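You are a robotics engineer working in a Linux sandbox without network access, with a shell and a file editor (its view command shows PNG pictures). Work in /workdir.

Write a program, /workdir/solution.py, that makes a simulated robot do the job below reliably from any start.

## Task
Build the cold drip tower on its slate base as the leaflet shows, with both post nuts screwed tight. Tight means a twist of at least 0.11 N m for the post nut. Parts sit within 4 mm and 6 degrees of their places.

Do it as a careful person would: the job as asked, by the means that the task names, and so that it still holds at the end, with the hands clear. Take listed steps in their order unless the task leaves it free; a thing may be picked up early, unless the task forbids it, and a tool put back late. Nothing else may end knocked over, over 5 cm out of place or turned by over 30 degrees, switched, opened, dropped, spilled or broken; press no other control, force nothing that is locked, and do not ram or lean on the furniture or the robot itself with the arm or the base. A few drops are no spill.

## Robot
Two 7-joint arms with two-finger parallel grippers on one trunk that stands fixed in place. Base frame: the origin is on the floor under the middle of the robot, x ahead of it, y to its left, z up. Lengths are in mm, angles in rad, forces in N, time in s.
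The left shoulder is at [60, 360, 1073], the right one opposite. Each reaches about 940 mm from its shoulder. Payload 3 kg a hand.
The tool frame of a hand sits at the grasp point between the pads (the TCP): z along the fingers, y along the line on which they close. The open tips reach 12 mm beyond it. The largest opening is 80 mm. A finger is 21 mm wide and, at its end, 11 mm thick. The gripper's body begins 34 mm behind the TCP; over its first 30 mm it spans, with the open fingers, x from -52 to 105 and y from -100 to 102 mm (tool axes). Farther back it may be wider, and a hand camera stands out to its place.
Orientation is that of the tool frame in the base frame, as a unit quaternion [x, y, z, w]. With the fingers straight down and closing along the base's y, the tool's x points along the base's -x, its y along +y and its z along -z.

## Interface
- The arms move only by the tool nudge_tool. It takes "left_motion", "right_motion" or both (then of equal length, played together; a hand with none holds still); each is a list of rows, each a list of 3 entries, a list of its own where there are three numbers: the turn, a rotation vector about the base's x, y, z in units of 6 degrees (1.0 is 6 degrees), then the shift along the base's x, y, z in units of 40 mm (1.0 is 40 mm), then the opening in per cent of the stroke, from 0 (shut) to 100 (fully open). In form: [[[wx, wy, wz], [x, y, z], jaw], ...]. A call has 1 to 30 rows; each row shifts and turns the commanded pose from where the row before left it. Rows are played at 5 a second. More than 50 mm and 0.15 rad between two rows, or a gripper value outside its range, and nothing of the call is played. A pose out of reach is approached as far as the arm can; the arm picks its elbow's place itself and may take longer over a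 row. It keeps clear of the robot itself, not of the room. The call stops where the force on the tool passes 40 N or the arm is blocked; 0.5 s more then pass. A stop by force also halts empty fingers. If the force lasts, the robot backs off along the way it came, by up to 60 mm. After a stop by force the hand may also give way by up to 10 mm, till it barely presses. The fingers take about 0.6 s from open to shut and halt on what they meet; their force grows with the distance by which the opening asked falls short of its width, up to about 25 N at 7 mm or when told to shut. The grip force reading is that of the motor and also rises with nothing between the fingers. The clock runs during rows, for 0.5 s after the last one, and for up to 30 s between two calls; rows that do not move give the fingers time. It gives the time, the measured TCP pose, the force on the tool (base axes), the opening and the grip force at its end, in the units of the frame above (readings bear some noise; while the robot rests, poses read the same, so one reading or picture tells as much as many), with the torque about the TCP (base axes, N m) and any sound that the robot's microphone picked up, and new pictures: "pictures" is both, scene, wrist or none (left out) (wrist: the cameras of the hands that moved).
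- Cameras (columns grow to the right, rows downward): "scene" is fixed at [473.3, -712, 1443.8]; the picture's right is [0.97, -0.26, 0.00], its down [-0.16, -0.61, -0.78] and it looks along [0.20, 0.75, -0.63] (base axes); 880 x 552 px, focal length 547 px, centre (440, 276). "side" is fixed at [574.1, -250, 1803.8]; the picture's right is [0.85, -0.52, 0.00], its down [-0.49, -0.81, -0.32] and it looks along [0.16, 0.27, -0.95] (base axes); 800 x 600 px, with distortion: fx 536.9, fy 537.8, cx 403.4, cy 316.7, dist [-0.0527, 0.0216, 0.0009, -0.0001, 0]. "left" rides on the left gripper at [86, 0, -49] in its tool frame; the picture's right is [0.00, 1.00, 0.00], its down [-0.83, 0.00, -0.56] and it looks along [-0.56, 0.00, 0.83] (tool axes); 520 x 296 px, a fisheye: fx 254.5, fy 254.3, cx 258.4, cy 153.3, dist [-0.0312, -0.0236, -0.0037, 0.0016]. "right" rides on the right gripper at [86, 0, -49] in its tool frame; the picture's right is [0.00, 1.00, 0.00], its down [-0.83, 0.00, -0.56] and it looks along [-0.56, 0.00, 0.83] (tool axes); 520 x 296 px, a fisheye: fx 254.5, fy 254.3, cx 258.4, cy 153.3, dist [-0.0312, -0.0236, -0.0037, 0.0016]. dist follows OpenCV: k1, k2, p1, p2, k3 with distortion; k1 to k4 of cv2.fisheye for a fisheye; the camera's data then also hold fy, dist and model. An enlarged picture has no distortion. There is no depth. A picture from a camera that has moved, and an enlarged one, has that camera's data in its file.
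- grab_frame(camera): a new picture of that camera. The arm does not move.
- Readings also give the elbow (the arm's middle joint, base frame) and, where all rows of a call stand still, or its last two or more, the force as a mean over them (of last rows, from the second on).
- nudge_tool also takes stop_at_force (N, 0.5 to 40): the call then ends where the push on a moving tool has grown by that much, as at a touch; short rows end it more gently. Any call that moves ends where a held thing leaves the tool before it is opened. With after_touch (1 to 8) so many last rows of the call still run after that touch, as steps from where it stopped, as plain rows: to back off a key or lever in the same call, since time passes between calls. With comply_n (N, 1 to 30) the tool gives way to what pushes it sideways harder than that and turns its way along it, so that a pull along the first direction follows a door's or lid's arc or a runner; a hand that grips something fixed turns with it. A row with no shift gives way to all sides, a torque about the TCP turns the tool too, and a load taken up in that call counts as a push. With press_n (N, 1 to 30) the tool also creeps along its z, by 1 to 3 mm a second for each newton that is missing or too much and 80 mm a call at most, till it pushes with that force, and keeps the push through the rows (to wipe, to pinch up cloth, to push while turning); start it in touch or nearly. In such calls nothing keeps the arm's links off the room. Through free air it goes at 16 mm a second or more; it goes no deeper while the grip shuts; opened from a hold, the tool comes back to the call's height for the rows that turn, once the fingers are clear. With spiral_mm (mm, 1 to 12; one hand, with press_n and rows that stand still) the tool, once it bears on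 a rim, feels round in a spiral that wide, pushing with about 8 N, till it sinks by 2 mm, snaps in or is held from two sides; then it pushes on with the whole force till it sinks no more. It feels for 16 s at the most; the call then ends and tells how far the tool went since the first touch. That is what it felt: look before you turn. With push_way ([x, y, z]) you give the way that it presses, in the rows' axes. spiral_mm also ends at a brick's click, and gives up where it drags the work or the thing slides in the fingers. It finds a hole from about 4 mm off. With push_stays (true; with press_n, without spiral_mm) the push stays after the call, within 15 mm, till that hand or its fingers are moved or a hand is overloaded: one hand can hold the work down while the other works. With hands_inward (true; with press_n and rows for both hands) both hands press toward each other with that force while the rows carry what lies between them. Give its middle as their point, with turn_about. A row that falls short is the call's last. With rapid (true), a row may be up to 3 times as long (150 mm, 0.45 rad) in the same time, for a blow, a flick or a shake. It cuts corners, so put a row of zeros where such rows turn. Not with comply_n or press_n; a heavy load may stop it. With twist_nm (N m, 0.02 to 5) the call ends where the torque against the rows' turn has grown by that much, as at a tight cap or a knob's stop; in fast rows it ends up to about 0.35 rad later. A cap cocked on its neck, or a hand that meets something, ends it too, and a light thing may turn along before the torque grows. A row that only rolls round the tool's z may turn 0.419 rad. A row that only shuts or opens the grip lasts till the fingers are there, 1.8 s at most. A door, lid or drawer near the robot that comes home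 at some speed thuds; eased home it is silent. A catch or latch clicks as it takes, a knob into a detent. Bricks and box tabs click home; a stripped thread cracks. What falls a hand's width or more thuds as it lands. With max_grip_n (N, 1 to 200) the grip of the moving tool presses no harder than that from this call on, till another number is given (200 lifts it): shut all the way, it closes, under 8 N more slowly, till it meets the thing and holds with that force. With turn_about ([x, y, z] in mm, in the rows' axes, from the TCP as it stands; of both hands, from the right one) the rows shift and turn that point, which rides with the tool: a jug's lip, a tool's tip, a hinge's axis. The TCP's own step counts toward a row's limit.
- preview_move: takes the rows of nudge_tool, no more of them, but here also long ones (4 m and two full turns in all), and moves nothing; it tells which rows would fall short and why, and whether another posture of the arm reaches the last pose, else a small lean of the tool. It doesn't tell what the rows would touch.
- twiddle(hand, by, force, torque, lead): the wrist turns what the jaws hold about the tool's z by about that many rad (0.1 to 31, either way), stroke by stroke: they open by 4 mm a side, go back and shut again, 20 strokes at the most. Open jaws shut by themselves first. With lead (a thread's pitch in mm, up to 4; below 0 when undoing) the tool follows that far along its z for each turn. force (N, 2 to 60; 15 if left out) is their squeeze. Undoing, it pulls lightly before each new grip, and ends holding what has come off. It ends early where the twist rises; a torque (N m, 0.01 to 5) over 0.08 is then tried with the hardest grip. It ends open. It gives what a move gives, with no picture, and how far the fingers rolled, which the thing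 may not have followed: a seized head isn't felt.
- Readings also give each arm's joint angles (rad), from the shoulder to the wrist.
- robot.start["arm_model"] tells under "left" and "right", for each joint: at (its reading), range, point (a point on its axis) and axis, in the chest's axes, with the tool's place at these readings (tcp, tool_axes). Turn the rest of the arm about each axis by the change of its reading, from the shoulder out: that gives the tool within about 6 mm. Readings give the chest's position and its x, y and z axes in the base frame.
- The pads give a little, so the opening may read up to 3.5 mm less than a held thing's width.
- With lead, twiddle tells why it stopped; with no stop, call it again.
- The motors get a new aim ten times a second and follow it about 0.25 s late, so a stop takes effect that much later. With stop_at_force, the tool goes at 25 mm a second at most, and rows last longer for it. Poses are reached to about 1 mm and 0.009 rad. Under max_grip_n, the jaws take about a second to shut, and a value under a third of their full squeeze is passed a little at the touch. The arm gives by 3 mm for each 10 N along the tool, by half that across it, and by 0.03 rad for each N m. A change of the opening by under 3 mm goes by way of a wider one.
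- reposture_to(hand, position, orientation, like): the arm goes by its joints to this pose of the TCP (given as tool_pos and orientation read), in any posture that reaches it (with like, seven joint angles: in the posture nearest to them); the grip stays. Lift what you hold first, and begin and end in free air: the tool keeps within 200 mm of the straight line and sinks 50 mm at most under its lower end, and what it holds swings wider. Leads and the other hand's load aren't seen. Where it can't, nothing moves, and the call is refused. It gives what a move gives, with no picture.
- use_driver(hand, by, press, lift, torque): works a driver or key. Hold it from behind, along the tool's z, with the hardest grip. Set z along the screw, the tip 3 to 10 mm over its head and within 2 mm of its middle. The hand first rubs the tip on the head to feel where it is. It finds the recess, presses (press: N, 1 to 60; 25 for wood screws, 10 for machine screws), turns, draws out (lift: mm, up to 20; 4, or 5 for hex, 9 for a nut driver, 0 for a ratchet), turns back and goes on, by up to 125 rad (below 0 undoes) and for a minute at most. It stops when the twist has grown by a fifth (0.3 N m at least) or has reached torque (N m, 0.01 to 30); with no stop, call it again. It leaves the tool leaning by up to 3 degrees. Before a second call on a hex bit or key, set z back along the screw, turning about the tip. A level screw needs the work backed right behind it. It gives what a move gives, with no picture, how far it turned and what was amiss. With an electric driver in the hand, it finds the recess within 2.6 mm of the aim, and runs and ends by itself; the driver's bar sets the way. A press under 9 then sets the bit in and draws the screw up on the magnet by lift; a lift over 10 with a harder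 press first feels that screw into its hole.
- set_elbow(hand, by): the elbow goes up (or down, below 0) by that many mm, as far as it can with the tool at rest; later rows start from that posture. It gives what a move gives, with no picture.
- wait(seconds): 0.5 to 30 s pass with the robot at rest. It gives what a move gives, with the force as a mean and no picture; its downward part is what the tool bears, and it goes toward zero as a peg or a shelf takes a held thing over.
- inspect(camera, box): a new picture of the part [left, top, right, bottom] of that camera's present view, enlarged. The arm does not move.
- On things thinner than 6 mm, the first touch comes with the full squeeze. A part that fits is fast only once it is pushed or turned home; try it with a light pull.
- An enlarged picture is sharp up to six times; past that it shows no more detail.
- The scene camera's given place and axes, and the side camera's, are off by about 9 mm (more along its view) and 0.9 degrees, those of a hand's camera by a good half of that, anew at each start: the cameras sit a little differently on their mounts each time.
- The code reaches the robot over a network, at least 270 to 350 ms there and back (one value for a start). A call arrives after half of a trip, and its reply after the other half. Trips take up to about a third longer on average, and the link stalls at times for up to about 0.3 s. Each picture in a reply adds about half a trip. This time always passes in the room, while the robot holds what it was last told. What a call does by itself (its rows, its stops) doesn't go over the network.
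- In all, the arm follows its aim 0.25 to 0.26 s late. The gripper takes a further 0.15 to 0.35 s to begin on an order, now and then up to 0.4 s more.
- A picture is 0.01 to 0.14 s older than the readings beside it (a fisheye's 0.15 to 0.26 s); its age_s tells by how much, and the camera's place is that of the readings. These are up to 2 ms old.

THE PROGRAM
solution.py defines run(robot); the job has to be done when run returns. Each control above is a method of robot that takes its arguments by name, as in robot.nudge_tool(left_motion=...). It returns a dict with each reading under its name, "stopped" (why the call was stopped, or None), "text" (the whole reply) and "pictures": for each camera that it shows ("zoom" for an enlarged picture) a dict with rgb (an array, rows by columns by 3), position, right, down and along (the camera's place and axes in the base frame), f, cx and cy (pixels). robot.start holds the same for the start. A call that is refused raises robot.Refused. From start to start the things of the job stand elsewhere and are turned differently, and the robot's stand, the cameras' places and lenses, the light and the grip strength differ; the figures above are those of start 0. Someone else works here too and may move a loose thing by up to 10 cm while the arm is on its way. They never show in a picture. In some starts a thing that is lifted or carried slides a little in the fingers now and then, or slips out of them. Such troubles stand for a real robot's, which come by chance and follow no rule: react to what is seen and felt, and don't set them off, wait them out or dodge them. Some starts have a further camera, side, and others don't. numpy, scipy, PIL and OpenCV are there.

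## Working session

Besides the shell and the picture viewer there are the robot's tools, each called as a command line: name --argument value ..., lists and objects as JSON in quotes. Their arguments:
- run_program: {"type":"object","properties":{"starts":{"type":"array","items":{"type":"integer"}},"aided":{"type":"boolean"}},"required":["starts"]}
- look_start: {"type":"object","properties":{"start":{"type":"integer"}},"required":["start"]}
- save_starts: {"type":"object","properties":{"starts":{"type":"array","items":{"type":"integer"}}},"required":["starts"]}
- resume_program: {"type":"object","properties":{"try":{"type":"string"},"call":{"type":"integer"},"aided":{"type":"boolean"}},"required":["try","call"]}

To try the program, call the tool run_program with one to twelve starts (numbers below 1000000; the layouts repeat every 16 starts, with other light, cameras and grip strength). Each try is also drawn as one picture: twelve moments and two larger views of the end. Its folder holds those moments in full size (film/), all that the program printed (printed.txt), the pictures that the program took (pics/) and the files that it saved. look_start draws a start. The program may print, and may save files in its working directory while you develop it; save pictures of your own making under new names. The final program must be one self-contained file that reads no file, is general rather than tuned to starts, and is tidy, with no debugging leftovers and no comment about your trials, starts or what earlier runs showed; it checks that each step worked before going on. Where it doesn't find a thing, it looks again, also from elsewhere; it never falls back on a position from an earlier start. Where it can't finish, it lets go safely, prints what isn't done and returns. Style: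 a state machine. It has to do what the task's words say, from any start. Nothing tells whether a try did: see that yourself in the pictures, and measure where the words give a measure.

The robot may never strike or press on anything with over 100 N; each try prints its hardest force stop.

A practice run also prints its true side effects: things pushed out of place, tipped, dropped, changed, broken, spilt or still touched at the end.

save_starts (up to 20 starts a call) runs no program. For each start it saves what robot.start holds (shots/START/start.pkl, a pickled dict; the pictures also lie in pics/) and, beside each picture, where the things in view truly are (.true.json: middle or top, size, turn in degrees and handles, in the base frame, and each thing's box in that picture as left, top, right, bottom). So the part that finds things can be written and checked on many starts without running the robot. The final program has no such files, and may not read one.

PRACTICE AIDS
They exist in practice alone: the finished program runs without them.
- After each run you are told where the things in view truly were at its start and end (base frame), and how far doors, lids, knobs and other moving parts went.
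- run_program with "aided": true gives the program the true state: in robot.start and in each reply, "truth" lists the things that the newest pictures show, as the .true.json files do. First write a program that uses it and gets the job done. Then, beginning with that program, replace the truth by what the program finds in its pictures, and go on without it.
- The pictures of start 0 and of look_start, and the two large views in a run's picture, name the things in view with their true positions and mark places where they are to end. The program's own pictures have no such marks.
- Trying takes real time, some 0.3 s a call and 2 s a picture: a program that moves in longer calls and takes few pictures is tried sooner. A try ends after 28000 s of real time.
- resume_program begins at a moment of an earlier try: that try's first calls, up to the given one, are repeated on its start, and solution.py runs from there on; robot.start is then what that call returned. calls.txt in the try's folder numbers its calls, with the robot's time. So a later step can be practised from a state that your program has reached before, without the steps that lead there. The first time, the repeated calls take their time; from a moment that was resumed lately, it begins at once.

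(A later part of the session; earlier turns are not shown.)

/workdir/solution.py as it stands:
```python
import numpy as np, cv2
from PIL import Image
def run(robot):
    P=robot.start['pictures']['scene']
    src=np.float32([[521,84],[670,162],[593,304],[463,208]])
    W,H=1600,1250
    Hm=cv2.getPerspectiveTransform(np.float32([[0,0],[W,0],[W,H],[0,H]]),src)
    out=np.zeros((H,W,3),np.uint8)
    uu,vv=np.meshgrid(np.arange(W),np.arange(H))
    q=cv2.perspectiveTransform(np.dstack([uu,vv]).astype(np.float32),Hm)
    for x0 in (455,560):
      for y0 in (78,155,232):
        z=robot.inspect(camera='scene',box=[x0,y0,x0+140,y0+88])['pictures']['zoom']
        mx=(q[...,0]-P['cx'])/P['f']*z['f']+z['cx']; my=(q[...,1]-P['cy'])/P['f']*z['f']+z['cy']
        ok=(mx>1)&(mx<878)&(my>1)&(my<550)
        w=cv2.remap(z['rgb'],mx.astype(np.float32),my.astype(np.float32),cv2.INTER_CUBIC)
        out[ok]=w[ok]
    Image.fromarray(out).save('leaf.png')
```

View /workdir/runs/003_start10/leaf.png

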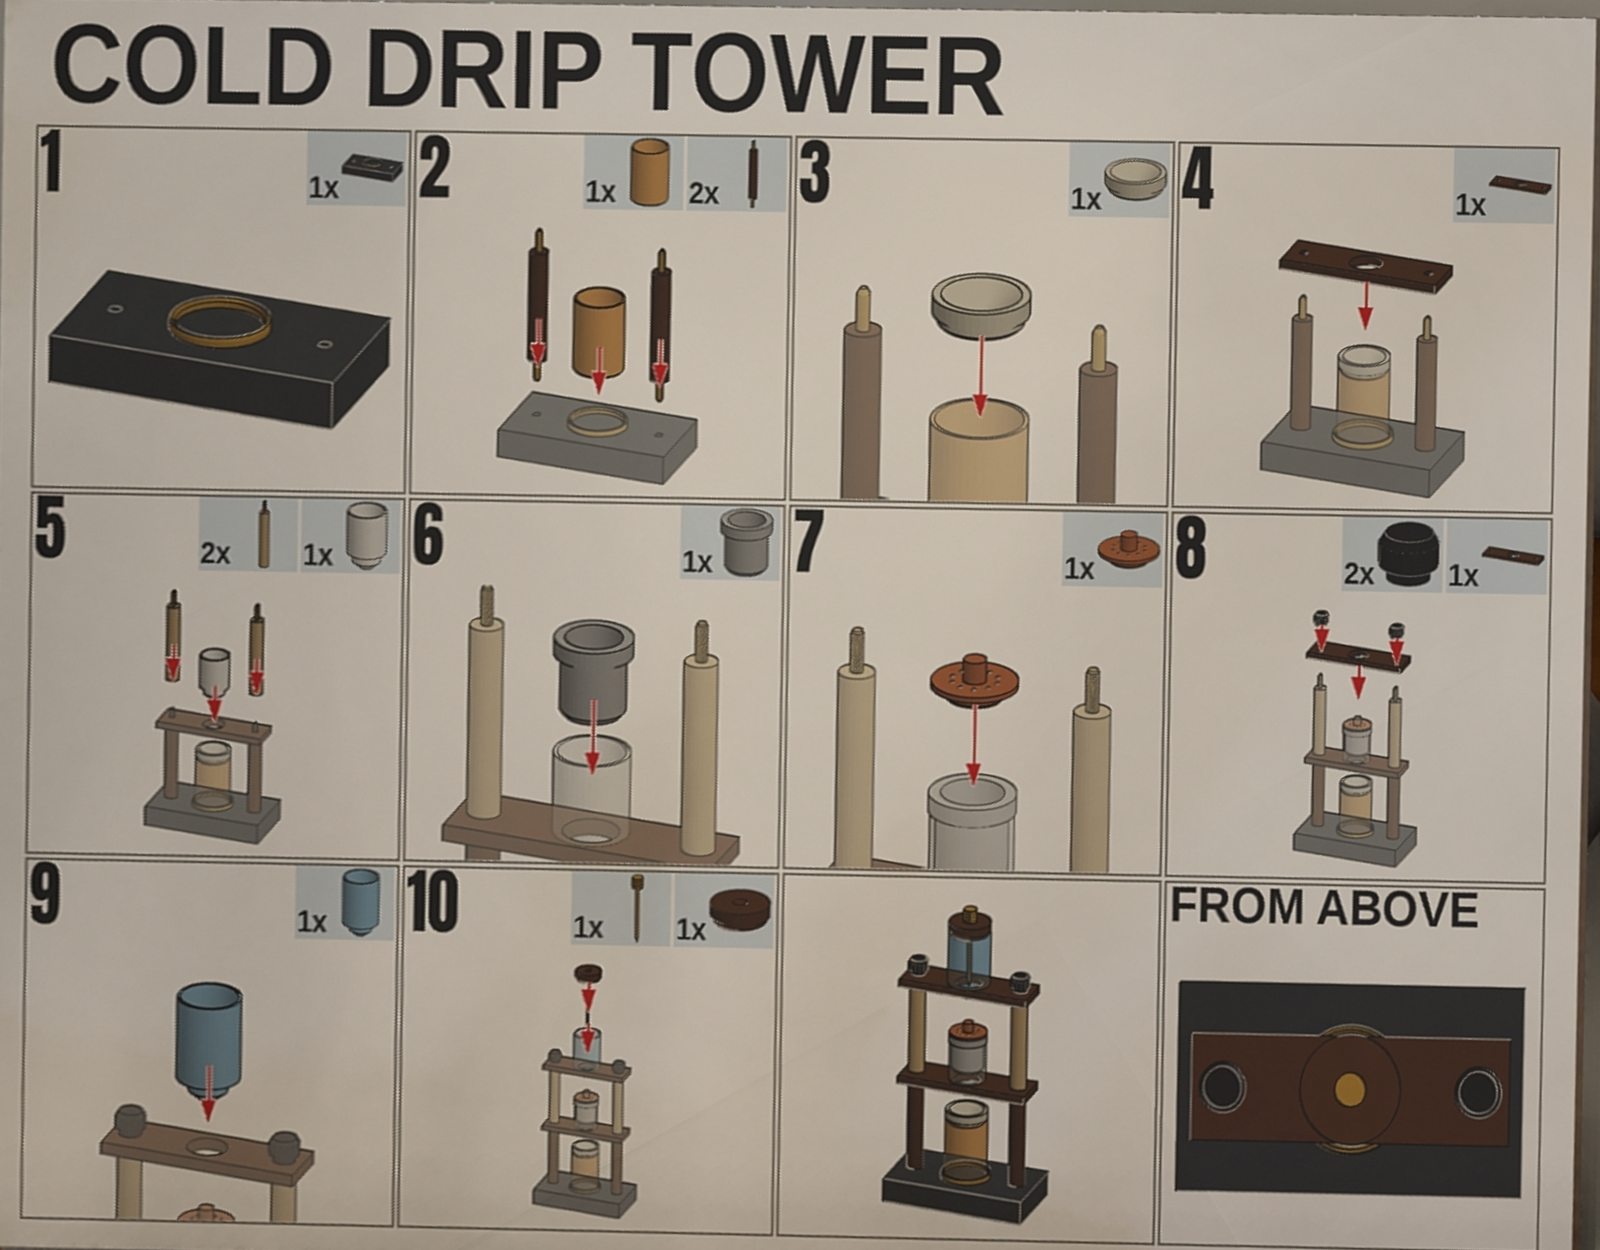

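```bash
cd /workdir && python3 -c "
import numpy,scipy,cv2,PIL;print(numpy.__version__,scipy.__version__,cv2.__version__,PIL.__version__)"; pip list 2>/dev/null | head -30; which gcc g++ cc
cat > dev/lib0.py <<'EOF'
import numpy as np, cv2, pickle, time
from PIL import Image
from scipy.spatial.transform import Rotation as Rot
DOWN=np.diag([-1.,1.,-1.])
def Rz(d): return Rot.from_euler('z',d,degrees=True).as_matrix()
def Ry(d): return Rot.from_euler('y',d,degrees=True).as_matrix()
def Rx(d): return Rot.from_euler('x',d,degrees=True).as_matrix()
def ori(yaw=0,tilt=0,roll=0): return Rz(yaw)@Ry(tilt)@Rx(roll)@DOWN
class Bot:
    def __init__(s,robot):
        s.r=robot; s.last=robot.start; s.jaw={h:min(100,robot.start[h+'_finger_gap']/0.8) for h in('left','right')}; s.log=[]
    def pos(s,h): return np.array(s.last[h+'_tool_pos'])
    def R(s,h): return Rot.from_quat(s.last[h+'_orientation']).as_matrix()
    def call(s,name,**k):
        r=getattr(s.r,name)(**k)
        if 'left_tool_pos' in r: s.last=r
        return r
    def go(s,h,p=None,R=None,jaw=None,step=45,hold=0,**k):
        p0,R0=s.pos(h),s.R(h)
        p=p0 if p is None else np.array(p,float); R=R0 if R is None else R
        if jaw is not None: s.jaw[h]=jaw
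        w=Rot.from_matrix(R@R0.T).as_rotvec(); d=p-p0
        n=int(max(1,np.ceil(np.linalg.norm(d)/step),np.ceil(np.linalg.norm(w)/0.14)))
        rows=[[list(np.degrees(w)/6/n),list(d/40/n),s.jaw[h]]]*n+[[[0,0,0],[0,0,0],s.jaw[h]]]*hold
        while rows:
            r=s.call('nudge_tool',**{h+'_motion':rows[:30]},**k); rows=rows[30:]
        e=Rot.from_matrix(s.R(h)@R.T).as_rotvec()
        print(h,'go',np.round(p,1),'err',np.round(s.pos(h)-p,1),np.round(np.degrees(e),2),'F',r[h+'_wrist_force'],'gap',r[h+'_finger_gap'],r['stopped'],'t',r['clock'])
        return r
    def keep(s,tag,r):
        for c,P in r['pictures'].items():
            s.log.append(dict(tag=tag,cam=c,P=P,st={k:v for k,v in s.last.items() if k!='pictures'}))
    def snap(s,cam,tag=''):
        r=s.call('grab_frame',camera=cam); s.keep(tag,r); return r['pictures'][cam]
    def zoom(s,cam,box,tag=''):
        r=s.call('inspect',camera=cam,box=[int(b) for b in box]); s.keep(tag+'@'+cam,r); return r['pictures']['zoom']
    def save(s): pickle.dump(s.log,open('log.pkl','wb'))
EOF
cat > dev/e1.py <<'EOF'
def run(robot):
    b=Bot(robot); t=time.time()
    r=b.go('right',[600,-200,1000],ori(0)); print(r['text'])
    r=b.go('right',[600,-200,1000],ori(0))
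    r=b.go('right',[600,-200,1000],ori(0))
    r=b.call('nudge_tool',right_motion=[[[0,0,0],[0,0,0],100]]*3); print(r['right_tool_pos'],r['right_orientation'])
    r=b.go('left',[600,420,1050],ori(0))
    r=b.go('right',[690,10,930],ori(0)); r=b.go('right',[690,10,930],ori(0))
    print(time.time()-t)
    r=b.call('grab_frame',camera='right'); print(r['text'],r.keys()); b.keep('a',r)
    print(time.time()-t)
    for box in ([0,0,520,296],[130,0,390,148],[200,40,320,110],[20,180,140,296],[380,180,520,296],[200,200,320,290]):
        z=b.zoom('right',box); print(box,z['rgb'].shape,{k:v for k,v in z.items() if k!='rgb'},time.time()-t)
    print(b.log[0]['P'].keys(),{k:v for k,v in b.log[0]['P'].items() if k!='rgb'})
    r=b.go('right',jaw=0,hold=3); b.snap('right')
    r=b.call('preview_move',right_motion=[[[0,0,0],[5,0,-2],100],[[0,0,15],[0,5,0],100]]); print(r)
    b.save()
EOF
cat dev/lib0.py dev/e1.py > solution.py
```

```text
2.3.5 1.16.1 4.12.0 12.3.0which: no gcc in (/usr/local/sbin:/usr/local/bin:/usr/sbin:/usr/bin:/sbin:/bin)
which: no g++ in (/usr/local/sbin:/usr/local/bin:/usr/sbin:/usr/bin:/sbin:/bin)
which: no cc in (/usr/local/sbin:/usr/local/bin:/usr/sbin:/usr/bin:/sbin:/bin)
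```

run_program --starts '[0]'

```text
start 0: the program ran to its end; ended at 16 s after 17 calls; force stops 0; side effects: none; picture: runs/004_start0/film.png
truly, at the start (base frame, mm): dark post middle [825.0, 335.0, 831.0], turned -90.0 degrees; pale post middle [745.0, 335.0, 819.0], turned -90.0 degrees; tower shelf middle [825.0, 135.0, 763.0], turned -90.0 degrees; dark post middle [825.0, -315.0, 831.0], turned -90.0 degrees; pale post middle [745.0, -315.0, 819.0], turned -90.0 degrees; tower shelf middle [825.0, -115.0, 763.0], turned -90.0 degrees; amber carafe middle [588.0, 195.0, 787.0], turned 41.0 degrees; carafe funnel middle [541.0, 32.0, 756.0], turned 147.0 degrees; brew glass middle [580.0, 347.0, 783.0], turned -55.0 degrees; coffee basket middle [689.0, 366.0, 772.0], turned 171.0 degrees; copper spreader middle [665.0, -293.0, 759.0], turned 70.0 degrees; blue water tank middle [710.0, -155.0, 793.0], turned -90.0 degrees; tank lid middle [571.0, -304.0, 757.0], turned 64.0 degrees; drip needle middle [605.0, -231.0, 799.0], turned -90.0 degrees; post nut middle [870.0, 404.0, 750.0], turned 98.0 degrees; post nut middle [890.0, -345.0, 758.0], turned 50.0 degrees
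truly, at the end (base frame, mm): dark post middle [825.0, 335.0, 831.0], turned -90.0 degrees; pale post middle [745.0, 335.0, 819.0], turned -90.0 degrees; tower shelf middle [825.0, 135.0, 763.0], turned -90.0 degrees; dark post middle [825.0, -315.0, 831.0], turned -90.0 degrees; pale post middle [745.0, -315.0, 819.0], turned -90.0 degrees; tower shelf middle [825.0, -115.0, 763.0], turned -90.0 degrees; amber carafe middle [588.0, 195.0, 787.0], turned 41.0 degrees; carafe funnel middle [541.0, 32.0, 756.0], turned 147.0 degrees; brew glass middle [580.0, 347.0, 783.0], turned -55.0 degrees; coffee basket middle [689.0, 366.0, 772.0], turned 171.0 degrees; copper spreader middle [665.0, -293.0, 759.0], turned 70.0 degrees; blue water tank middle [710.0, -155.0, 793.0], turned -90.0 degrees; tank lid middle [571.0, -304.0, 757.0], turned 64.0 degrees; drip needle middle [605.0, -231.0, 799.0], turned -90.0 degrees; post nut middle [870.0, 404.0, 750.0], turned 98.0 degrees; post nut middle [890.0, -345.0, 758.0], turned 50.0 degrees
604.9,   8.9, 978.7]), 'right': array([0.0011, 1.    , 0.004 ]), 'down': array([ 0.8228, -0.0032,  0.5682]), 'along': array([ 0.5683,  0.0027, -0.8228]), 'f': 121.2, 'cx': 259.8, 'cy': 259.8, 'age_s': 0.195} 11.507034063339233
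[130, 0, 390, 148] (520, 520, 3) {'position': array([604.9,   8.9, 978.7]), 'right': array([0.001 , 1.    , 0.0039]), 'down': array([ 0.8229, -0.0031,  0.5681]), 'along': array([ 0.5682,  0.0027, -0.8229]), 'f': 378.0, 'cx': 255.5, 'cy': 417.8, 'age_s': 0.202} 13.09077501296997
[200, 40, 320, 110] (520, 520, 3) {'position': array([604.9,   8.9, 978.7]), 'right': array([0.0011, 1.    , 0.0039]), 'down': array([ 0.8229, -0.0031,  0.5682]), 'along': array([ 0.5682,  0.0026, -0.8229]), 'f': 996.6, 'cx': 252.7, 'cy': 591.7, 'age_s': 0.188} 14.642022371292114
[20, 180, 140, 296] (520, 520, 3) {'position': array([604.9,   8.9, 978.7]), 'right': array([0.0011, 1.    , 0.0039]), 'down': array([ 0.8229, -0.0032,  0.5682]), 'along': array([ 0.5682,  0.0026, -0.8228]), 'f': 256.2, 'cx': 549.3, 'cy': -29.6, 'age_s': 0.184} 16.42547631263733
[380, 180, 520, 296] (520, 520, 3) {'position': array([604.9,   8.9, 978.7]), 'right': array([0.0011, 1.    , 0.004 ]), 'down': array([ 0.8228, -0.0032,  0.5682]), 'along': array([ 0.5682,  0.0027, -0.8228]), 'f': 256.3, 'cx': -29.8, 'cy': -29.8, 'age_s': 0.191} 18.291242361068726
[200, 200, 320, 290] (520, 520, 3) {'position': array([604.9,   8.9, 978.7]), 'right': array([0.001 , 1.    , 0.0039]), 'down': array([ 0.8228, -0.0031,  0.5682]), 'along': array([ 0.5682,  0.0027, -0.8228]), 'f': 956.1, 'cx': 252.5, 'cy': -125.9, 'age_s': 0.174} 19.665899991989136
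dict_keys(['position', 'right', 'down', 'along', 'f', 'cx', 'cy', 'fy', 'dist', 'model', 'age_s', 'rgb']) {'position': array([604.9,   9. , 978.8]), 'right': array([0.001 , 1.    , 0.0042]), 'down': array([ 0.8226, -0.0033,  0.5685]), 'along': array([ 0.5685,  0.0028, -0.8226]), 'f': 254.5, 'cx': 258.4, 'cy': 153.3, 'fy': 254.3, 'dist': array([-0.0312, -0.0236, -0.0037,  0.0016]), 'model': 'fisheye', 'age_s': 0.176}
right go [690.9  10.  930.2] err [-0.1 -0.2 -0.2] [0. 0. 0.] F [0.3, 0.0, -0.5] gap 0.1 None t 15.1
{'stopped': None, 'text': 'right hand would fall short: row 1, 2 (row 1: the arm is stretched; short by 122.0 mm and 0.0 rad; no clear posture reaches the last pose from here)', 'right hand would fall short': 'row 1, 2 (row 1: the arm is stretched; short by 122.0 mm and 0.0 rad; no clear posture reaches the last pose from here)', 'pictures': {}}
```

```bash
cd /workdir && head -c 4500 runs/004_start0/printed.txt; cat > dev/mont.py <<'EOF'
import sys,pickle,numpy as np
from PIL import Image, ImageDraw
def mont(ims,out,cols=3,labels=None,size=None):
    ims=[Image.fromarray(i) if isinstance(i,np.ndarray) else i for i in ims]
    if size: ims=[i.resize((size,int(i.height*size/i.width)),Image.LANCZOS) for i in ims]
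    w=max(i.width for i in ims);h=max(i.height for i in ims)
    W=Image.new('RGB',(w*min(cols,len(ims)),h*((len(ims)+cols-1)//cols)))
    for k,i in enumerate(ims):
        W.paste(i,((k%cols)*w,(k//cols)*h))
        ImageDraw.Draw(W).text(((k%cols)*w+3,(k//cols)*h+3),str(labels[k]) if labels else str(k),fill=(255,0,255))
    W.save(out)
if __name__=='__main__':
    L=pickle.load(open(sys.argv[1],'rb'))
    idx=[int(x) for x in sys.argv[2].split(',')] if len(sys.argv)>2 and sys.argv[2]!='all' else range(len(L))
    mont([L[i]['P']['rgb'] for i in idx],'/workdir/dev/m.png',int(sys.argv[3]) if len(sys.argv)>3 else 3,[f"{i} {L[i]['tag']}" for i in idx],int(sys.argv[4]) if len(sys.argv)>4 else None)
EOF
python3 dev/mont.py runs/004_start0/log.pkl 0,1,2,3,6,7
```

```text
right go [ 600. -200. 1000.] err [0.1 0.4 0.1] [0.   0.23 0.  ] F [-1.0, 0.4, -0.2] gap 80.2 None t 1.5
clock: 1.5
left_tool_pos: [626.6, 272.6, 1019.5]
left_orientation: [0.0, 1.0, 0.0, 0.0]
left_wrist_force: [0.6, 0.0, -0.6]
left_moment: [0.01, 0.0, -0.03]
left_finger_gap: 80.3
left_grip_force: 0.1
left_joint angles: [0.084, 0.129, 0.072, 2.044, -0.012, 0.969, 0.161]
left_elbow: [181.9, 345.0, 1375.2]
right_tool_pos: [600.1, -199.6, 1000.1]
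right_orientation: [0.0, 1.0, 0.0, -0.002]
right_wrist_force: [-1.0, 0.4, -0.2]
right_moment: [0.01, -0.04, 0.01]
right_finger_gap: 80.2
right_grip_force: 0.0
right_joint angles: [0.152, 0.127, 0.14, 2.1, -0.021, 0.92, 0.304]
right_elbow: [175.8, -329.2, 1372.8]
right joints allow a turn about the tool's z of: [1.745, -4.014]
chest position: [-0.1, 0.1, 1073.0]
chest axes: [[1.0, 0.0, 0.0001], [0.0, 1.0, -0.0001], [-0.0001, 0.0001, 1.0]]
right go [ 600. -200. 1000.] err [-0.8  0.6 -0.4] [0. 0. 0.] F [0.3, -0.9, 0.3] gap 80.2 None t 2.5
right go [ 600. -200. 1000.] err [ 0.3 -0.8 -0.1] [0. 0. 0.] F [-0.1, -0.4, 0.4] gap 80.2 None t 3.5
[600.3, -200.6, 999.9] [0.0, 1.0, 0.0, 0.0]
left go [ 600.  420. 1050.] err [-0.5  1.   1. ] [-0.11  0.    0.  ] F [0.6, 0.1, 0.3] gap 80.3 None t 6.6
right go [690.  10. 930.] err [-1.2 -0.1  1. ] [-0.23  0.11 -0.11] F [-0.4, -0.9, 0.7] gap 80.2 None t 8.6
right go [690.  10. 930.] err [0.9 0.  0.2] [ 0.34 -0.46  0.  ] F [0.7, 0.1, 0.0] gap 80.2 None t 9.6
8.229519367218018
taken dict_keys(['stopped', 'text', 'taken', 'pictures'])
9.843212366104126
[0, 0, 520, 296] (520, 520, 3) {'position': array([604.9,   8.9, 978.7]), 'right': array([0.0011, 1.    , 0.004 ]), 'down': array([ 0.8228, -0.0032,  0.5682]), 'along': array([ 0.5683,  0.0027, -0.8228]), 'f': 121.2, 'cx': 259.8, 'cy': 259.8, 'age_s': 0.195} 11.507034063339233
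[130, 0, 390, 148] (520, 520, 3) {'position': array([604.9,   8.9, 978.7]), 'right': array([0.001 , 1.    , 0.0039]), 'down': array([ 0.8229, -0.0031,  0.5681]), 'along': array([ 0.5682,  0.0027, -0.8229]), 'f': 378.0, 'cx': 255.5, 'cy': 417.8, 'age_s': 0.202} 13.09077501296997
[200, 40, 320, 110] (520, 520, 3) {'position': array([604.9,   8.9, 978.7]), 'right': array([0.0011, 1.    , 0.0039]), 'down': array([ 0.8229, -0.0031,  0.5682]), 'along': array([ 0.5682,  0.0026, -0.8229]), 'f': 996.6, 'cx': 252.7, 'cy': 591.7, 'age_s': 0.188} 14.642022371292114
[20, 180, 140, 296] (520, 520, 3) {'position': array([604.9,   8.9, 978.7]), 'right': array([0.0011, 1.    , 0.0039]), 'down': array([ 0.8229, -0.0032,  0.5682]), 'along': array([ 0.5682,  0.0026, -0.8228]), 'f': 256.2, 'cx': 549.3, 'cy': -29.6, 'age_s': 0.184} 16.42547631263733
[380, 180, 520, 296] (520, 520, 3) {'position': array([604.9,   8.9, 978.7]), 'right': array([0.0011, 1.    , 0.004 ]), 'down': array([ 0.8228, -0.0032,  0.5682]), 'along': array([ 0.5682,  0.0027, -0.8228]), 'f': 256.3, 'cx': -29.8, 'cy': -29.8, 'age_s': 0.191} 18.291242361068726
[200, 200, 320, 290] (520, 520, 3) {'position': array([604.9,   8.9, 978.7]), 'right': array([0.001 , 1.    , 0.0039]), 'down': array([ 0.8228, -0.0031,  0.5682]), 'along': array([ 0.5682,  0.0027, -0.8228]), 'f': 956.1, 'cx': 252.5, 'cy': -125.9, 'age_s': 0.174} 19.665899991989136
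dict_keys(['position', 'right', 'down', 'along', 'f', 'cx', 'cy', 'fy', 'dist', 'model', 'age_s', 'rgb']) {'position': array([604.9,   9. , 978.8]), 'right': array([0.001 , 1.    , 0.0042]), 'down': array([ 0.8226, -0.0033,  0.5685]), 'along': array([ 0.5685,  0.0028, -0.8226]), 'f': 254.5, 'cx': 258.4, 'cy': 153.3, 'fy': 254.3, 'dist': array([-0.0312, -0.0236, -0.0037,  0.0016]), 'model': 'fisheye', 'age_s': 0.176}
right go [690.9  10.  930.2] err [-0.1 -0.2 -0.2] [0. 0. 0.] F [0.3, 0.0, -0.5] gap 0.1 None t 15.1
{'stopped': None, 'text': 'right hand would fall short: row 1, 2 (row 1: the arm is stretched; short by 122.0 mm and 0.0 rad; no clear posture reaches the last pose from here)', 'right hand would fall short': 'row 1, 2 (row 1: the arm is stretched; short by 122.0 mm and 0.0 rad; no clear posture reaches the last pose from here)', 'pictures': {}}
```

View /workdir/dev/m.png

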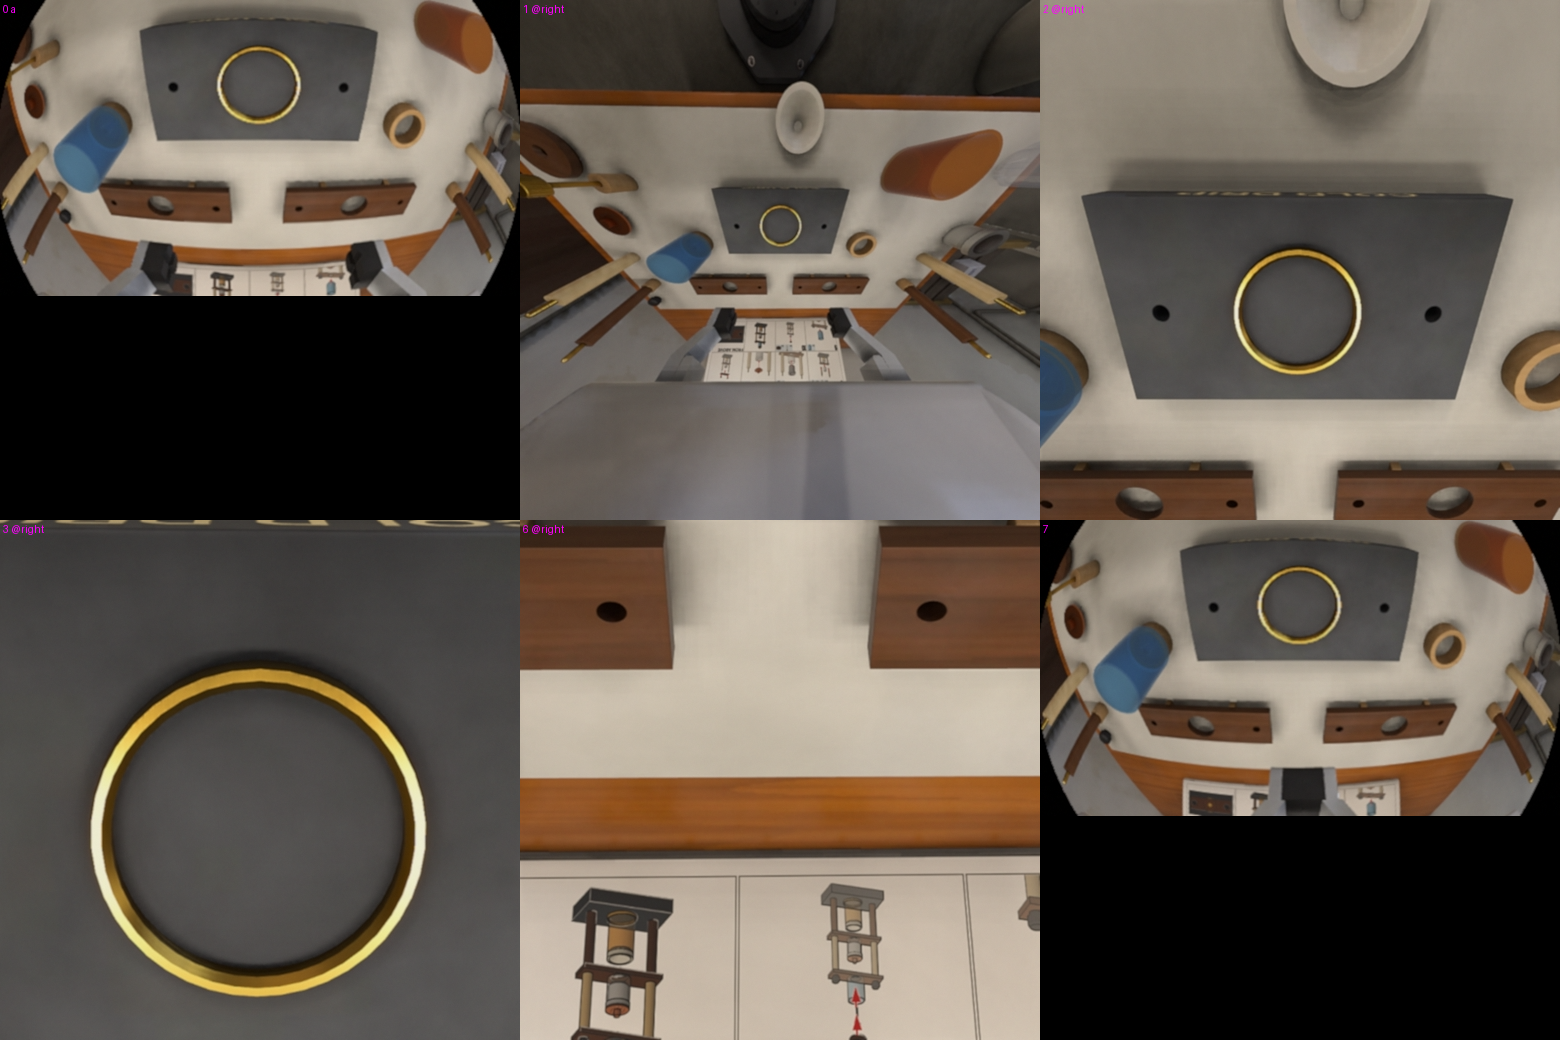

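```bash
cd /workdir && cat >> dev/lib0.py <<'EOF'
def axes(P): return np.array([P['right'],P['down'],P['along']],float)
def project(P,X):
    c=(np.asarray(X,float)-P['position'])@axes(P).T
    if P.get('model')=='fisheye':
        r=np.hypot(c[...,0],c[...,1])+1e-9; t=np.arctan2(r,c[...,2]); k=P['dist']
        d=t*(1+k[0]*t**2+k[1]*t**4+k[2]*t**6+k[3]*t**8)/r
        return np.stack([P['f']*d*c[...,0]+P['cx'],P['fy']*d*c[...,1]+P['cy']],-1)
    x,y=c[...,0]/c[...,2],c[...,1]/c[...,2]
    if P.get('model')=='radial':
        k=P['dist']; r2=x*x+y*y; g=1+k[0]*r2+k[1]*r2**2+k[4]*r2**3
        x,y=x*g+2*k[2]*x*y+k[3]*(r2+2*x*x),y*g+k[2]*(r2+2*y*y)+2*k[3]*x*y
    return np.stack([P['f']*x+P['cx'],P.get('fy',P['f'])*y+P['cy']],-1)
CAM=np.array([86.,0,-49]); CAMAX=np.array([[0,1,0],[-0.829,0,-0.559],[-0.559,0,0.829]])
def handcam(b,h):
    P=dict(b.r.start['pictures'][h]); R=b.R(h); P['position']=b.pos(h)+R@CAM
    P['right'],P['down'],P['along']=(R@CAMAX.T).T
    return P
def zoom_on(b,cam,c,half,tag=''):
    P=handcam(b,cam) if cam in('left','right') else b.r.start['pictures'][cam]
    pts=np.array(c)+np.array([[i,j,k] for i in(-1,1) for j in(-1,1) for k in(-1,1)])*half
    q=project(P,pts); lo=q.min(0); hi=q.max(0); H,W=P['rgb'].shape[:2]
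    return b.zoom(cam,[max(0,lo[0]),max(0,lo[1]),min(W,hi[0]),min(H,hi[1])],tag)
def look_pose(target,dist,yaw,tilt,off=12):
    R=ori(yaw,tilt); d=R@Rot.from_euler('y',off,degrees=True).apply(CAMAX[2])
    return np.array(target)-d*dist-R@CAM,R
EOF
cat > dev/e1.py <<'EOF'
def run(robot):
    b=Bot(robot); t=time.time()
    b.go('left',[550,450,1050],ori(0))
    b.go('right',[600,-100,1000],ori(0))
    for d in [0.1,0.1,0.3,0.3,0.5,0.5,1,1,1,2,2,2,5,5,5,10,10,-10,-10,-5,-2,-1]:
        p=b.pos('right'); r=b.call('nudge_tool',right_motion=[[[0,0,0],[0,d/40,0],100]])
        print(d,np.round(b.pos('right')-p-[0,d,0],1),np.round(b.pos('right'),1),r['right_orientation'],r['clock'])
    base=[680,10,778]
    for h in('right','left'):
        for yaw,tilt,dist in[(0,0,230),(60,0,230),(-60,0,230),(0,0,330),(90 if h=='right' else -90,0,230),(0,20,230),(0,-25,260)]:
            p,R=look_pose(base,dist,yaw,tilt); b.go(h,p,R,hold=2)
            zoom_on(b,h,base,np.array([45,85,3]),'base')
        b.go(h,[550,450 if h=='left' else -450,1050],ori(0))
        for j in(100,50,0):
            b.go(h,jaw=j,hold=5); b.zoom(h,[120,200,400,296],'fing')
        b.go(h,jaw=100,hold=3)
    b.save()
EOF
cat dev/lib0.py dev/e1.py > solution.py
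```

```text
(no output)
```

run_program --starts '[0]'

```text
start 0: the program ran to its end; ended at 105 s after 68 calls; force stops 0; side effects: none; picture: runs/005_start0/film.png
truly, at the start (base frame, mm): dark post middle [825.0, 335.0, 831.0], turned -90.0 degrees; pale post middle [745.0, 335.0, 819.0], turned -90.0 degrees; tower shelf middle [825.0, 135.0, 763.0], turned -90.0 degrees; dark post middle [825.0, -315.0, 831.0], turned -90.0 degrees; pale post middle [745.0, -315.0, 819.0], turned -90.0 degrees; tower shelf middle [825.0, -115.0, 763.0], turned -90.0 degrees; amber carafe middle [588.0, 195.0, 787.0], turned 41.0 degrees; carafe funnel middle [541.0, 32.0, 756.0], turned 147.0 degrees; brew glass middle [580.0, 347.0, 783.0], turned -55.0 degrees; coffee basket middle [689.0, 366.0, 772.0], turned 171.0 degrees; copper spreader middle [665.0, -293.0, 759.0], turned 70.0 degrees; blue water tank middle [710.0, -155.0, 793.0], turned -90.0 degrees; tank lid middle [571.0, -304.0, 757.0], turned 64.0 degrees; drip needle middle [605.0, -231.0, 799.0], turned -90.0 degrees; post nut middle [870.0, 404.0, 750.0], turned 98.0 degrees; post nut middle [890.0, -345.0, 758.0], turned 50.0 degrees
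truly, at the end (base frame, mm): dark post middle [825.0, 335.0, 831.0], turned -90.0 degrees; pale post middle [745.0, 335.0, 819.0], turned -90.0 degrees; tower shelf middle [825.0, 135.0, 763.0], turned -90.0 degrees; dark post middle [825.0, -315.0, 831.0], turned -90.0 degrees; pale post middle [745.0, -315.0, 819.0], turned -90.0 degrees; tower shelf middle [825.0, -115.0, 763.0], turned -90.0 degrees; amber carafe middle [588.0, 195.0, 787.0], turned 41.0 degrees; carafe funnel middle [541.0, 32.0, 756.0], turned 147.0 degrees; brew glass middle [580.0, 347.0, 783.0], turned -55.0 degrees; coffee basket middle [689.0, 366.0, 772.0], turned 171.0 degrees; copper spreader middle [665.0, -293.0, 759.0], turned 70.0 degrees; blue water tank middle [710.0, -155.0, 793.0], turned -90.0 degrees; tank lid middle [571.0, -304.0, 757.0], turned 64.0 degrees; drip needle middle [605.0, -231.0, 799.0], turned -90.0 degrees; post nut middle [870.0, 404.0, 750.0], turned 98.0 degrees; post nut middle [890.0, -345.0, 758.0], turned 50.0 degrees
 0. 0.] F [0.7, 1.3, 1.0] gap 80.2 None t 27.4
right go [679.9   9.9 942.2] err [-1.2 -1.3 -0.3] [-0.2  -0.11  0.  ] F [-0.3, 0.2, 0.8] gap 80.2 None t 30.6
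right go [679.9  10.1 942.2] err [ 0.6  0.7 -0. ] [-0.07 -0.36 -0.  ] F [0.1, -0.4, -0.2] gap 80.2 None t 35.2
right go [ 642.4   10.  1034.9] err [-0.5 -0.4  0.9] [0.   0.   0.11] F [0.1, 0.0, -0.2] gap 80.2 None t 38.5
right go [680.    9.9 942.2] err [ 0.9 -0.2 -0.5] [-0.41 -0.24 -0.32] F [-0.1, 0.5, -0.2] gap 80.2 None t 42.6
right go [736.1  10.  932.4] err [-20.7  -0.9   2.1] [ 5.41 -5.57 30.03] F [0.3, 0.1, -0.6] gap 80.2 None t 45.7
right go [588.5  10.  947.3] err [ 0.1 -1.   0.4] [-0.05  0.04  0.22] F [-0.1, 0.1, 0.3] gap 80.2 None t 49.1
right go [ 550. -450. 1050.] err [0.2 1.  0.6] [-0.11 -0.23  0.  ] F [-0.2, -0.3, 0.3] gap 80.2 None t 52.7
right go [ 550.2 -449.  1050.6] err [0.  0.1 0. ] [-0.11 -0.   -0.  ] F [0.2, -0.5, -0.4] gap 80.2 None t 54.7
right go [ 550.2 -448.9 1050.6] err [0. 0. 0.] [0. 0. 0.] F [0.6, 0.0, 0.9] gap 39.9 None t 57.7
right go [ 550.2 -448.9 1050.6] err [0. 0. 0.] [0. 0. 0.] F [0.6, -0.3, 0.8] gap 0.5 None t 60.8
right go [ 550.2 -448.9 1050.6] err [0. 0. 0.] [0. 0. 0.] F [-0.4, -0.6, -0.7] gap 80.0 None t 63.4
left go [679.9  10.  942.2] err [1.  0.5 1.3] [0. 0. 0.] F [-0.4, 0.0, -0.1] gap 80.3 None t 66.8
left go [679.9   9.9 942.2] err [ 0.7 -0.6 -0.2] [-0.26 -0.02  0.16] F [0.2, 0.6, -0.2] gap 80.3 None t 70.1
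left go [679.9  10.1 942.2] err [ 1.2  0.9 -0.2] [-0.27 -0.24 -0.  ] F [-0.3, -0.1, 0.2] gap 80.3 None t 74.8
left go [ 642.4   10.  1034.9] err [ 0.3  1.1 -0.1] [ 0.11  0.34 -0.11] F [1.0, -0.6, -0.7] gap 80.3 None t 78.0
left go [680.   10.1 942.2] err [-0.6 -1.6 -0.1] [-0.08  0.24 -0.  ] F [0.2, 0.4, -0.9] gap 80.3 None t 82.1
left go [736.1  10.  932.4] err [-16.3   0.8   2.4] [ -3.97  -4.32 -23.21] F [0.0, -0.2, -0.2] gap 80.3 None t 85.6
left go [588.5  10.  947.3] err [-0.9  0.2 -0.1] [-0.11  0.04 -0.02] F [-0.3, -0.5, 0.2] gap 80.3 None t 88.9
left go [ 550.  450. 1050.] err [ 0.5 -1.1 -0.5] [ 0.34  0.11 -0.23] F [-0.4, 0.2, 0.2] gap 80.3 None t 93.2
left go [ 550.5  448.9 1049.5] err [-0.8  1.5 -0.1] [0. 0. 0.] F [0.5, 0.1, 0.6] gap 80.3 None t 95.9
left go [ 549.7  450.4 1049.4] err [ 0.  -0.1  0. ] [0. 0. 0.] F [0.0, -0.9, 0.2] gap 40.1 None t 98.8
left go [ 549.7  450.3 1049.4] err [0. 0. 0.] [0. 0. 0.] F [0.1, 0.6, -0.6] gap 0.1 None t 101.7
left go [ 549.7  450.3 1049.4] err [0. 0. 0.] [0. 0. 0.] F [-0.1, 0.7, -0.5] gap 80.0 None t 104.5
```

```bash
cd /workdir && head -24 runs/005_start0/printed.txt; python3 dev/mont.py runs/005_start0/log.pkl 0,1,2,3,4,5,6,7,8,9,17,19 4 390
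```

```text
left go [ 550.  450. 1050.] err [-0.9  0.2 -0.7] [-0.23 -0.11 -0.11] F [0.4, -0.3, 0.6] gap 80.3 None t 1.8
right go [ 600. -100. 1000.] err [1.2 0.3 0.5] [-0.11  0.23  0.  ] F [-0.3, -0.8, 0.5] gap 80.2 None t 3.4
0.1 [-0.3 -0.2 -0.5] [ 600.9  -99.8 1000. ] [0.0, 1.0, 0.0, 0.0] 4.4
0.1 [ 0.  -0.1  0. ] [ 600.9  -99.8 1000. ] [0.0, 1.0, 0.0, 0.0] 5.4
0.3 [-1.  -0.2  0. ] [ 599.9  -99.7 1000. ] [0.0, 1.0, 0.0, 0.0] 6.4
0.3 [ 0.1 -0.4  0.2] [ 600.   -99.8 1000.2] [0.0, 1.0, 0.0, 0.0] 7.4
0.5 [ 0.1  0.6 -0.3] [600.1 -98.7 999.9] [0.0, 1.0, 0.0, 0.0] 8.4
0.5 [ 0.  -0.6 -0.1] [600.1 -98.8 999.8] [0.0, 1.0, 0.0, 0.0] 9.4
1 [0.1 0.1 0.1] [600.2 -97.7 999.9] [0.0, 1.0, 0.0, 0.0] 10.4
1 [-0.2  0.5  0.3] [ 600.   -96.2 1000.2] [0.0, 1.0, 0.0, 0.0] 11.4
1 [ 0.3  0.2 -0.1] [ 600.3  -95.  1000.1] [0.0, 1.0, 0.0, 0.0] 12.5
2 [-0.6 -0.6  0.3] [ 599.7  -93.6 1000.4] [0.0, 1.0, 0.0, 0.0] 13.5
2 [ 0.7 -0.1  0. ] [ 600.4  -91.7 1000.4] [0.0, 1.0, 0.0, 0.0] 14.5
2 [-0.8  0.4 -0.1] [ 599.6  -89.3 1000.3] [0.0, 1.0, 0.0, 0.0] 15.5
5 [ 0.   0.1 -0.4] [599.6 -84.2 999.9] [0.0, 1.0, 0.0, 0.0] 16.5
5 [0.8 0.3 0.6] [ 600.4  -78.9 1000.5] [0.0, 1.0, 0.0, 0.0] 17.5
5 [-0.4 -0.8  0. ] [ 600.   -74.7 1000.5] [0.0, 1.0, 0.0, 0.0] 18.5
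10 [-0.9  0.3 -0.1] [ 599.1  -64.4 1000.4] [0.0, 1.0, 0.0, 0.0] 19.5
10 [ 0.8 -0.1  0. ] [ 599.9  -54.5 1000.4] [0.0, 1.0, -0.001, 0.0] 20.5
-10 [-0.4 -0.2 -0.7] [599.5 -64.7 999.7] [0.0, 1.0, 0.001, 0.0] 21.6
-10 [0.8 1.  0.6] [ 600.3  -73.7 1000.3] [0.0, 1.0, 0.0, 0.0] 22.6
-5 [-0.9 -0.3 -0.3] [ 599.4  -79.  1000. ] [0.0, 1.0, 0.0, 0.0] 23.6
-2 [ 0.7 -0.3  0.3] [ 600.1  -81.3 1000.3] [0.0, 1.0, 0.0, 0.0] 24.6
-1 [-0.1  0.2 -0.1] [ 600.   -82.1 1000.2] [0.0, 1.0, 0.0, 0.0] 25.6
```

View /workdir/dev/m.png

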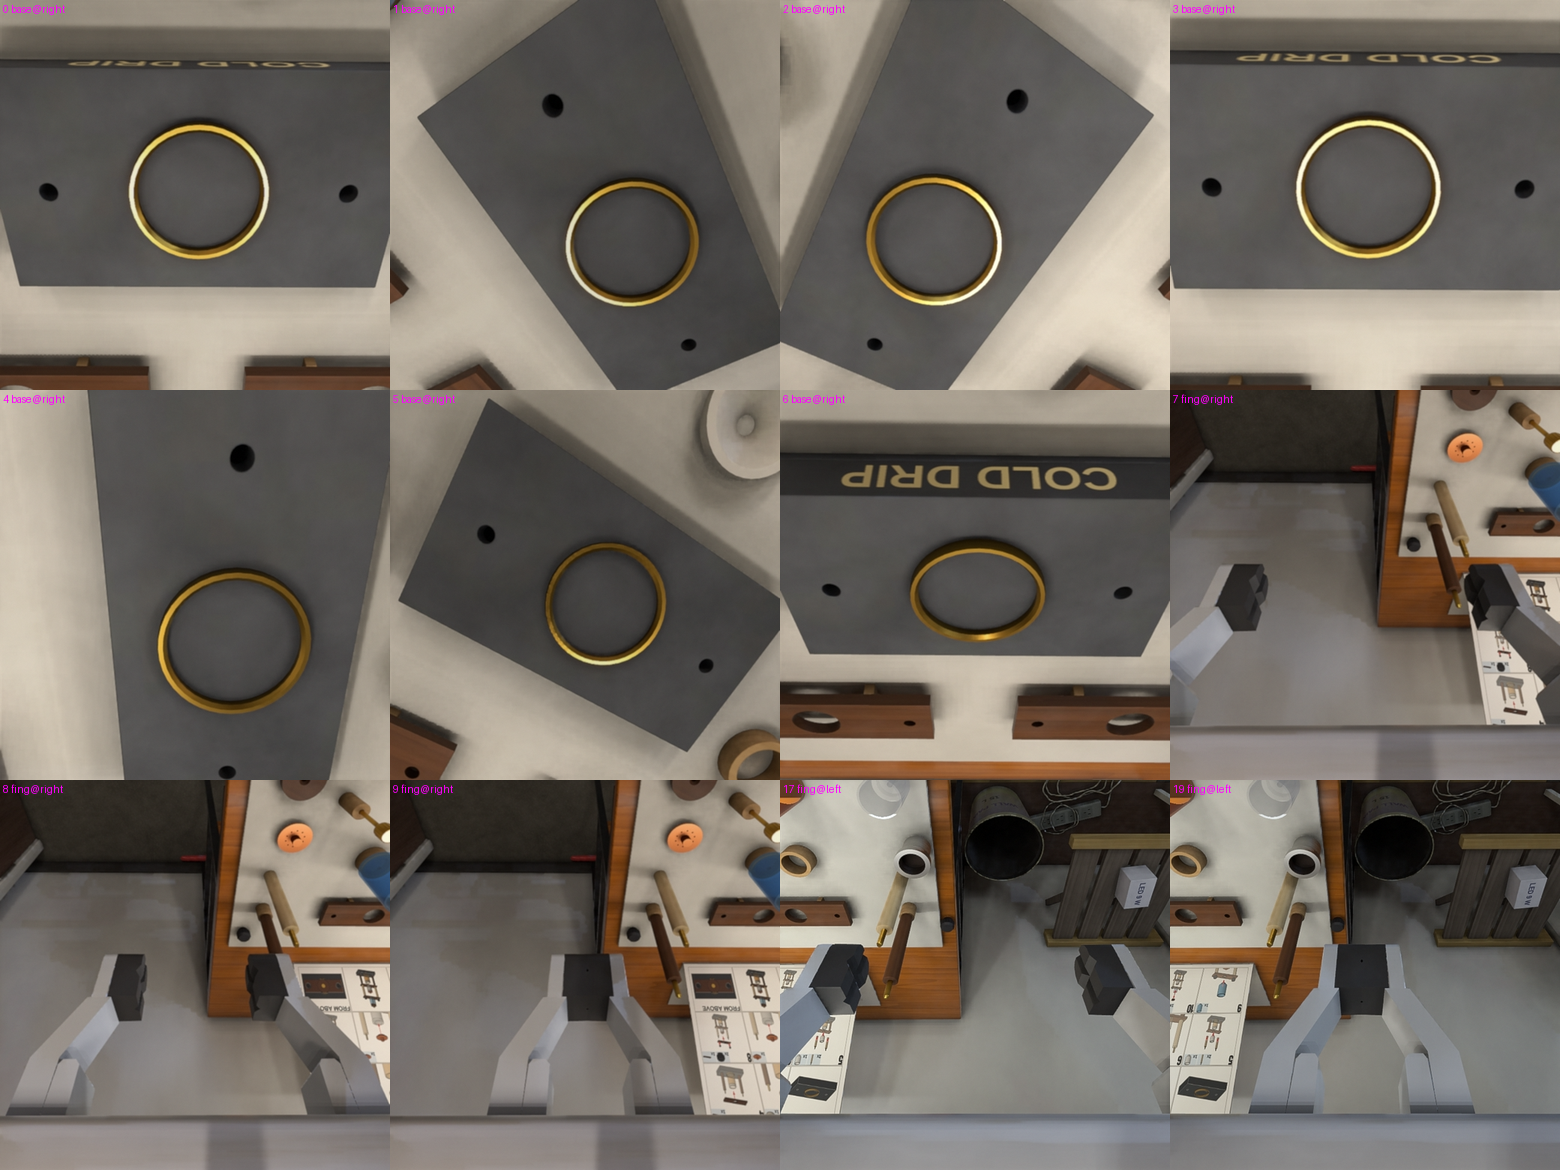

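```bash
cd /workdir && cat > dev/cal.py <<'EOF'
exec(open('dev/lib0.py').read())
from scipy.optimize import least_squares
import sys
L=pickle.load(open('runs/005_start0/log.pkl','rb'))
for h in('right','left'):
    obs=[]
    for l in L:
        if l['tag']!='base@'+h: continue
        P=l['P']; g=P['rgb'].astype(np.float32).mean(2)
        R=Rot.from_quat(l['st'][h+'_orientation']).as_matrix(); p=np.array(l['st'][h+'_tool_pos'])
        print(np.round(R.T@(P['position']-p),2),np.round((axes(P)@R)[2],4),np.round((axes(P)@R)[0],4))
        for k,y in enumerate((-60,80)):
            q=project(P,[680,y,778]); 
            x0,y0=int(q[0]),int(q[1]); r=40
            sub=g[max(0,y0-r):y0+r,max(0,x0-r):x0+r]
            bg=np.median(sub); m=(sub<bg*0.6).astype(np.uint8)
            n,lab,st,ce=cv2.connectedComponentsWithStats(m); i=1+np.argmax(st[1:,4])
            mm=cv2.dilate((lab==i).astype(np.uint8),np.ones((3,3)))
            w=np.clip((bg*0.95-sub)/(bg*0.55),0,1)*mm
            yy,xx=np.mgrid[:sub.shape[0],:sub.shape[1]]
            u=(w*xx).sum()/w.sum()+max(0,x0-r); v=(w*yy).sum()/w.sum()+max(0,y0-r)
            if st[i,1]+st[i,3]>=sub.shape[0]: continue
            obs.append((P,k,np.array([u,v])+0.5,w.sum()))
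    def res(x):
        o=[]
        for P,k,uv,a in obs:
            A=axes(P); Q=dict(P); Q['position']=P['position']+A.T@x[:3]
            Q['right'],Q['down'],Q['along']=Rot.from_rotvec(x[3:6]).as_matrix().T@A
            X=x[6+3*k:9+3*k]
            o.append((project(Q,X)-uv)*((X-Q['position'])@Q['along'])/P['f'])
        return np.concatenate(o)
    s=least_squares(res,[0]*6+[680,-60,778,680,80,778])
    print(h,np.round(s.x[:3],2),np.round(np.degrees(s.x[3:6]),2),np.round(s.x[6:],2)); print(np.round(s.fun,2))
    print('sd',np.round(np.sqrt(np.diag(np.linalg.inv(s.jac.T@s.jac)))*0.1,3))
EOF
python3 dev/cal.py
```

```text
[ 86.3  -0.7 -49.8] [-0.5608 -0.0021  0.828 ] [-0.0012  1.      0.0019]
[ 86.24  -0.37 -49.73] [-5.605e-01 -1.000e-04  8.281e-01] [-0.0018  1.     -0.0011]
[ 85.44  -0.32 -50.06] [-0.5618 -0.0014  0.8273] [-9.000e-04  9.999e-01  1.100e-03]
[ 85.5   -0.23 -49.5 ] [-0.5608 -0.0026  0.8279] [-0.0025  1.      0.0014]
[ 86.45  -0.3  -49.39] [-5.617e-01  7.000e-04  8.274e-01] [-0.0015  1.     -0.002 ]Traceback (most recent call last):
  File "/workdir/dev/cal.py", line 17, in <module>
    n,lab,st,ce=cv2.connectedComponentsWithStats(m); i=1+np.argmax(st[1:,4])
                                                         ~~~~~~~~~^^^^^^^^^^
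    return _wrapfunc(a, 'argmax', axis=axis, out=out, **kwds)
    return bound(*args, **kwds)
ValueError: attempt to get argmax of an empty sequence
```

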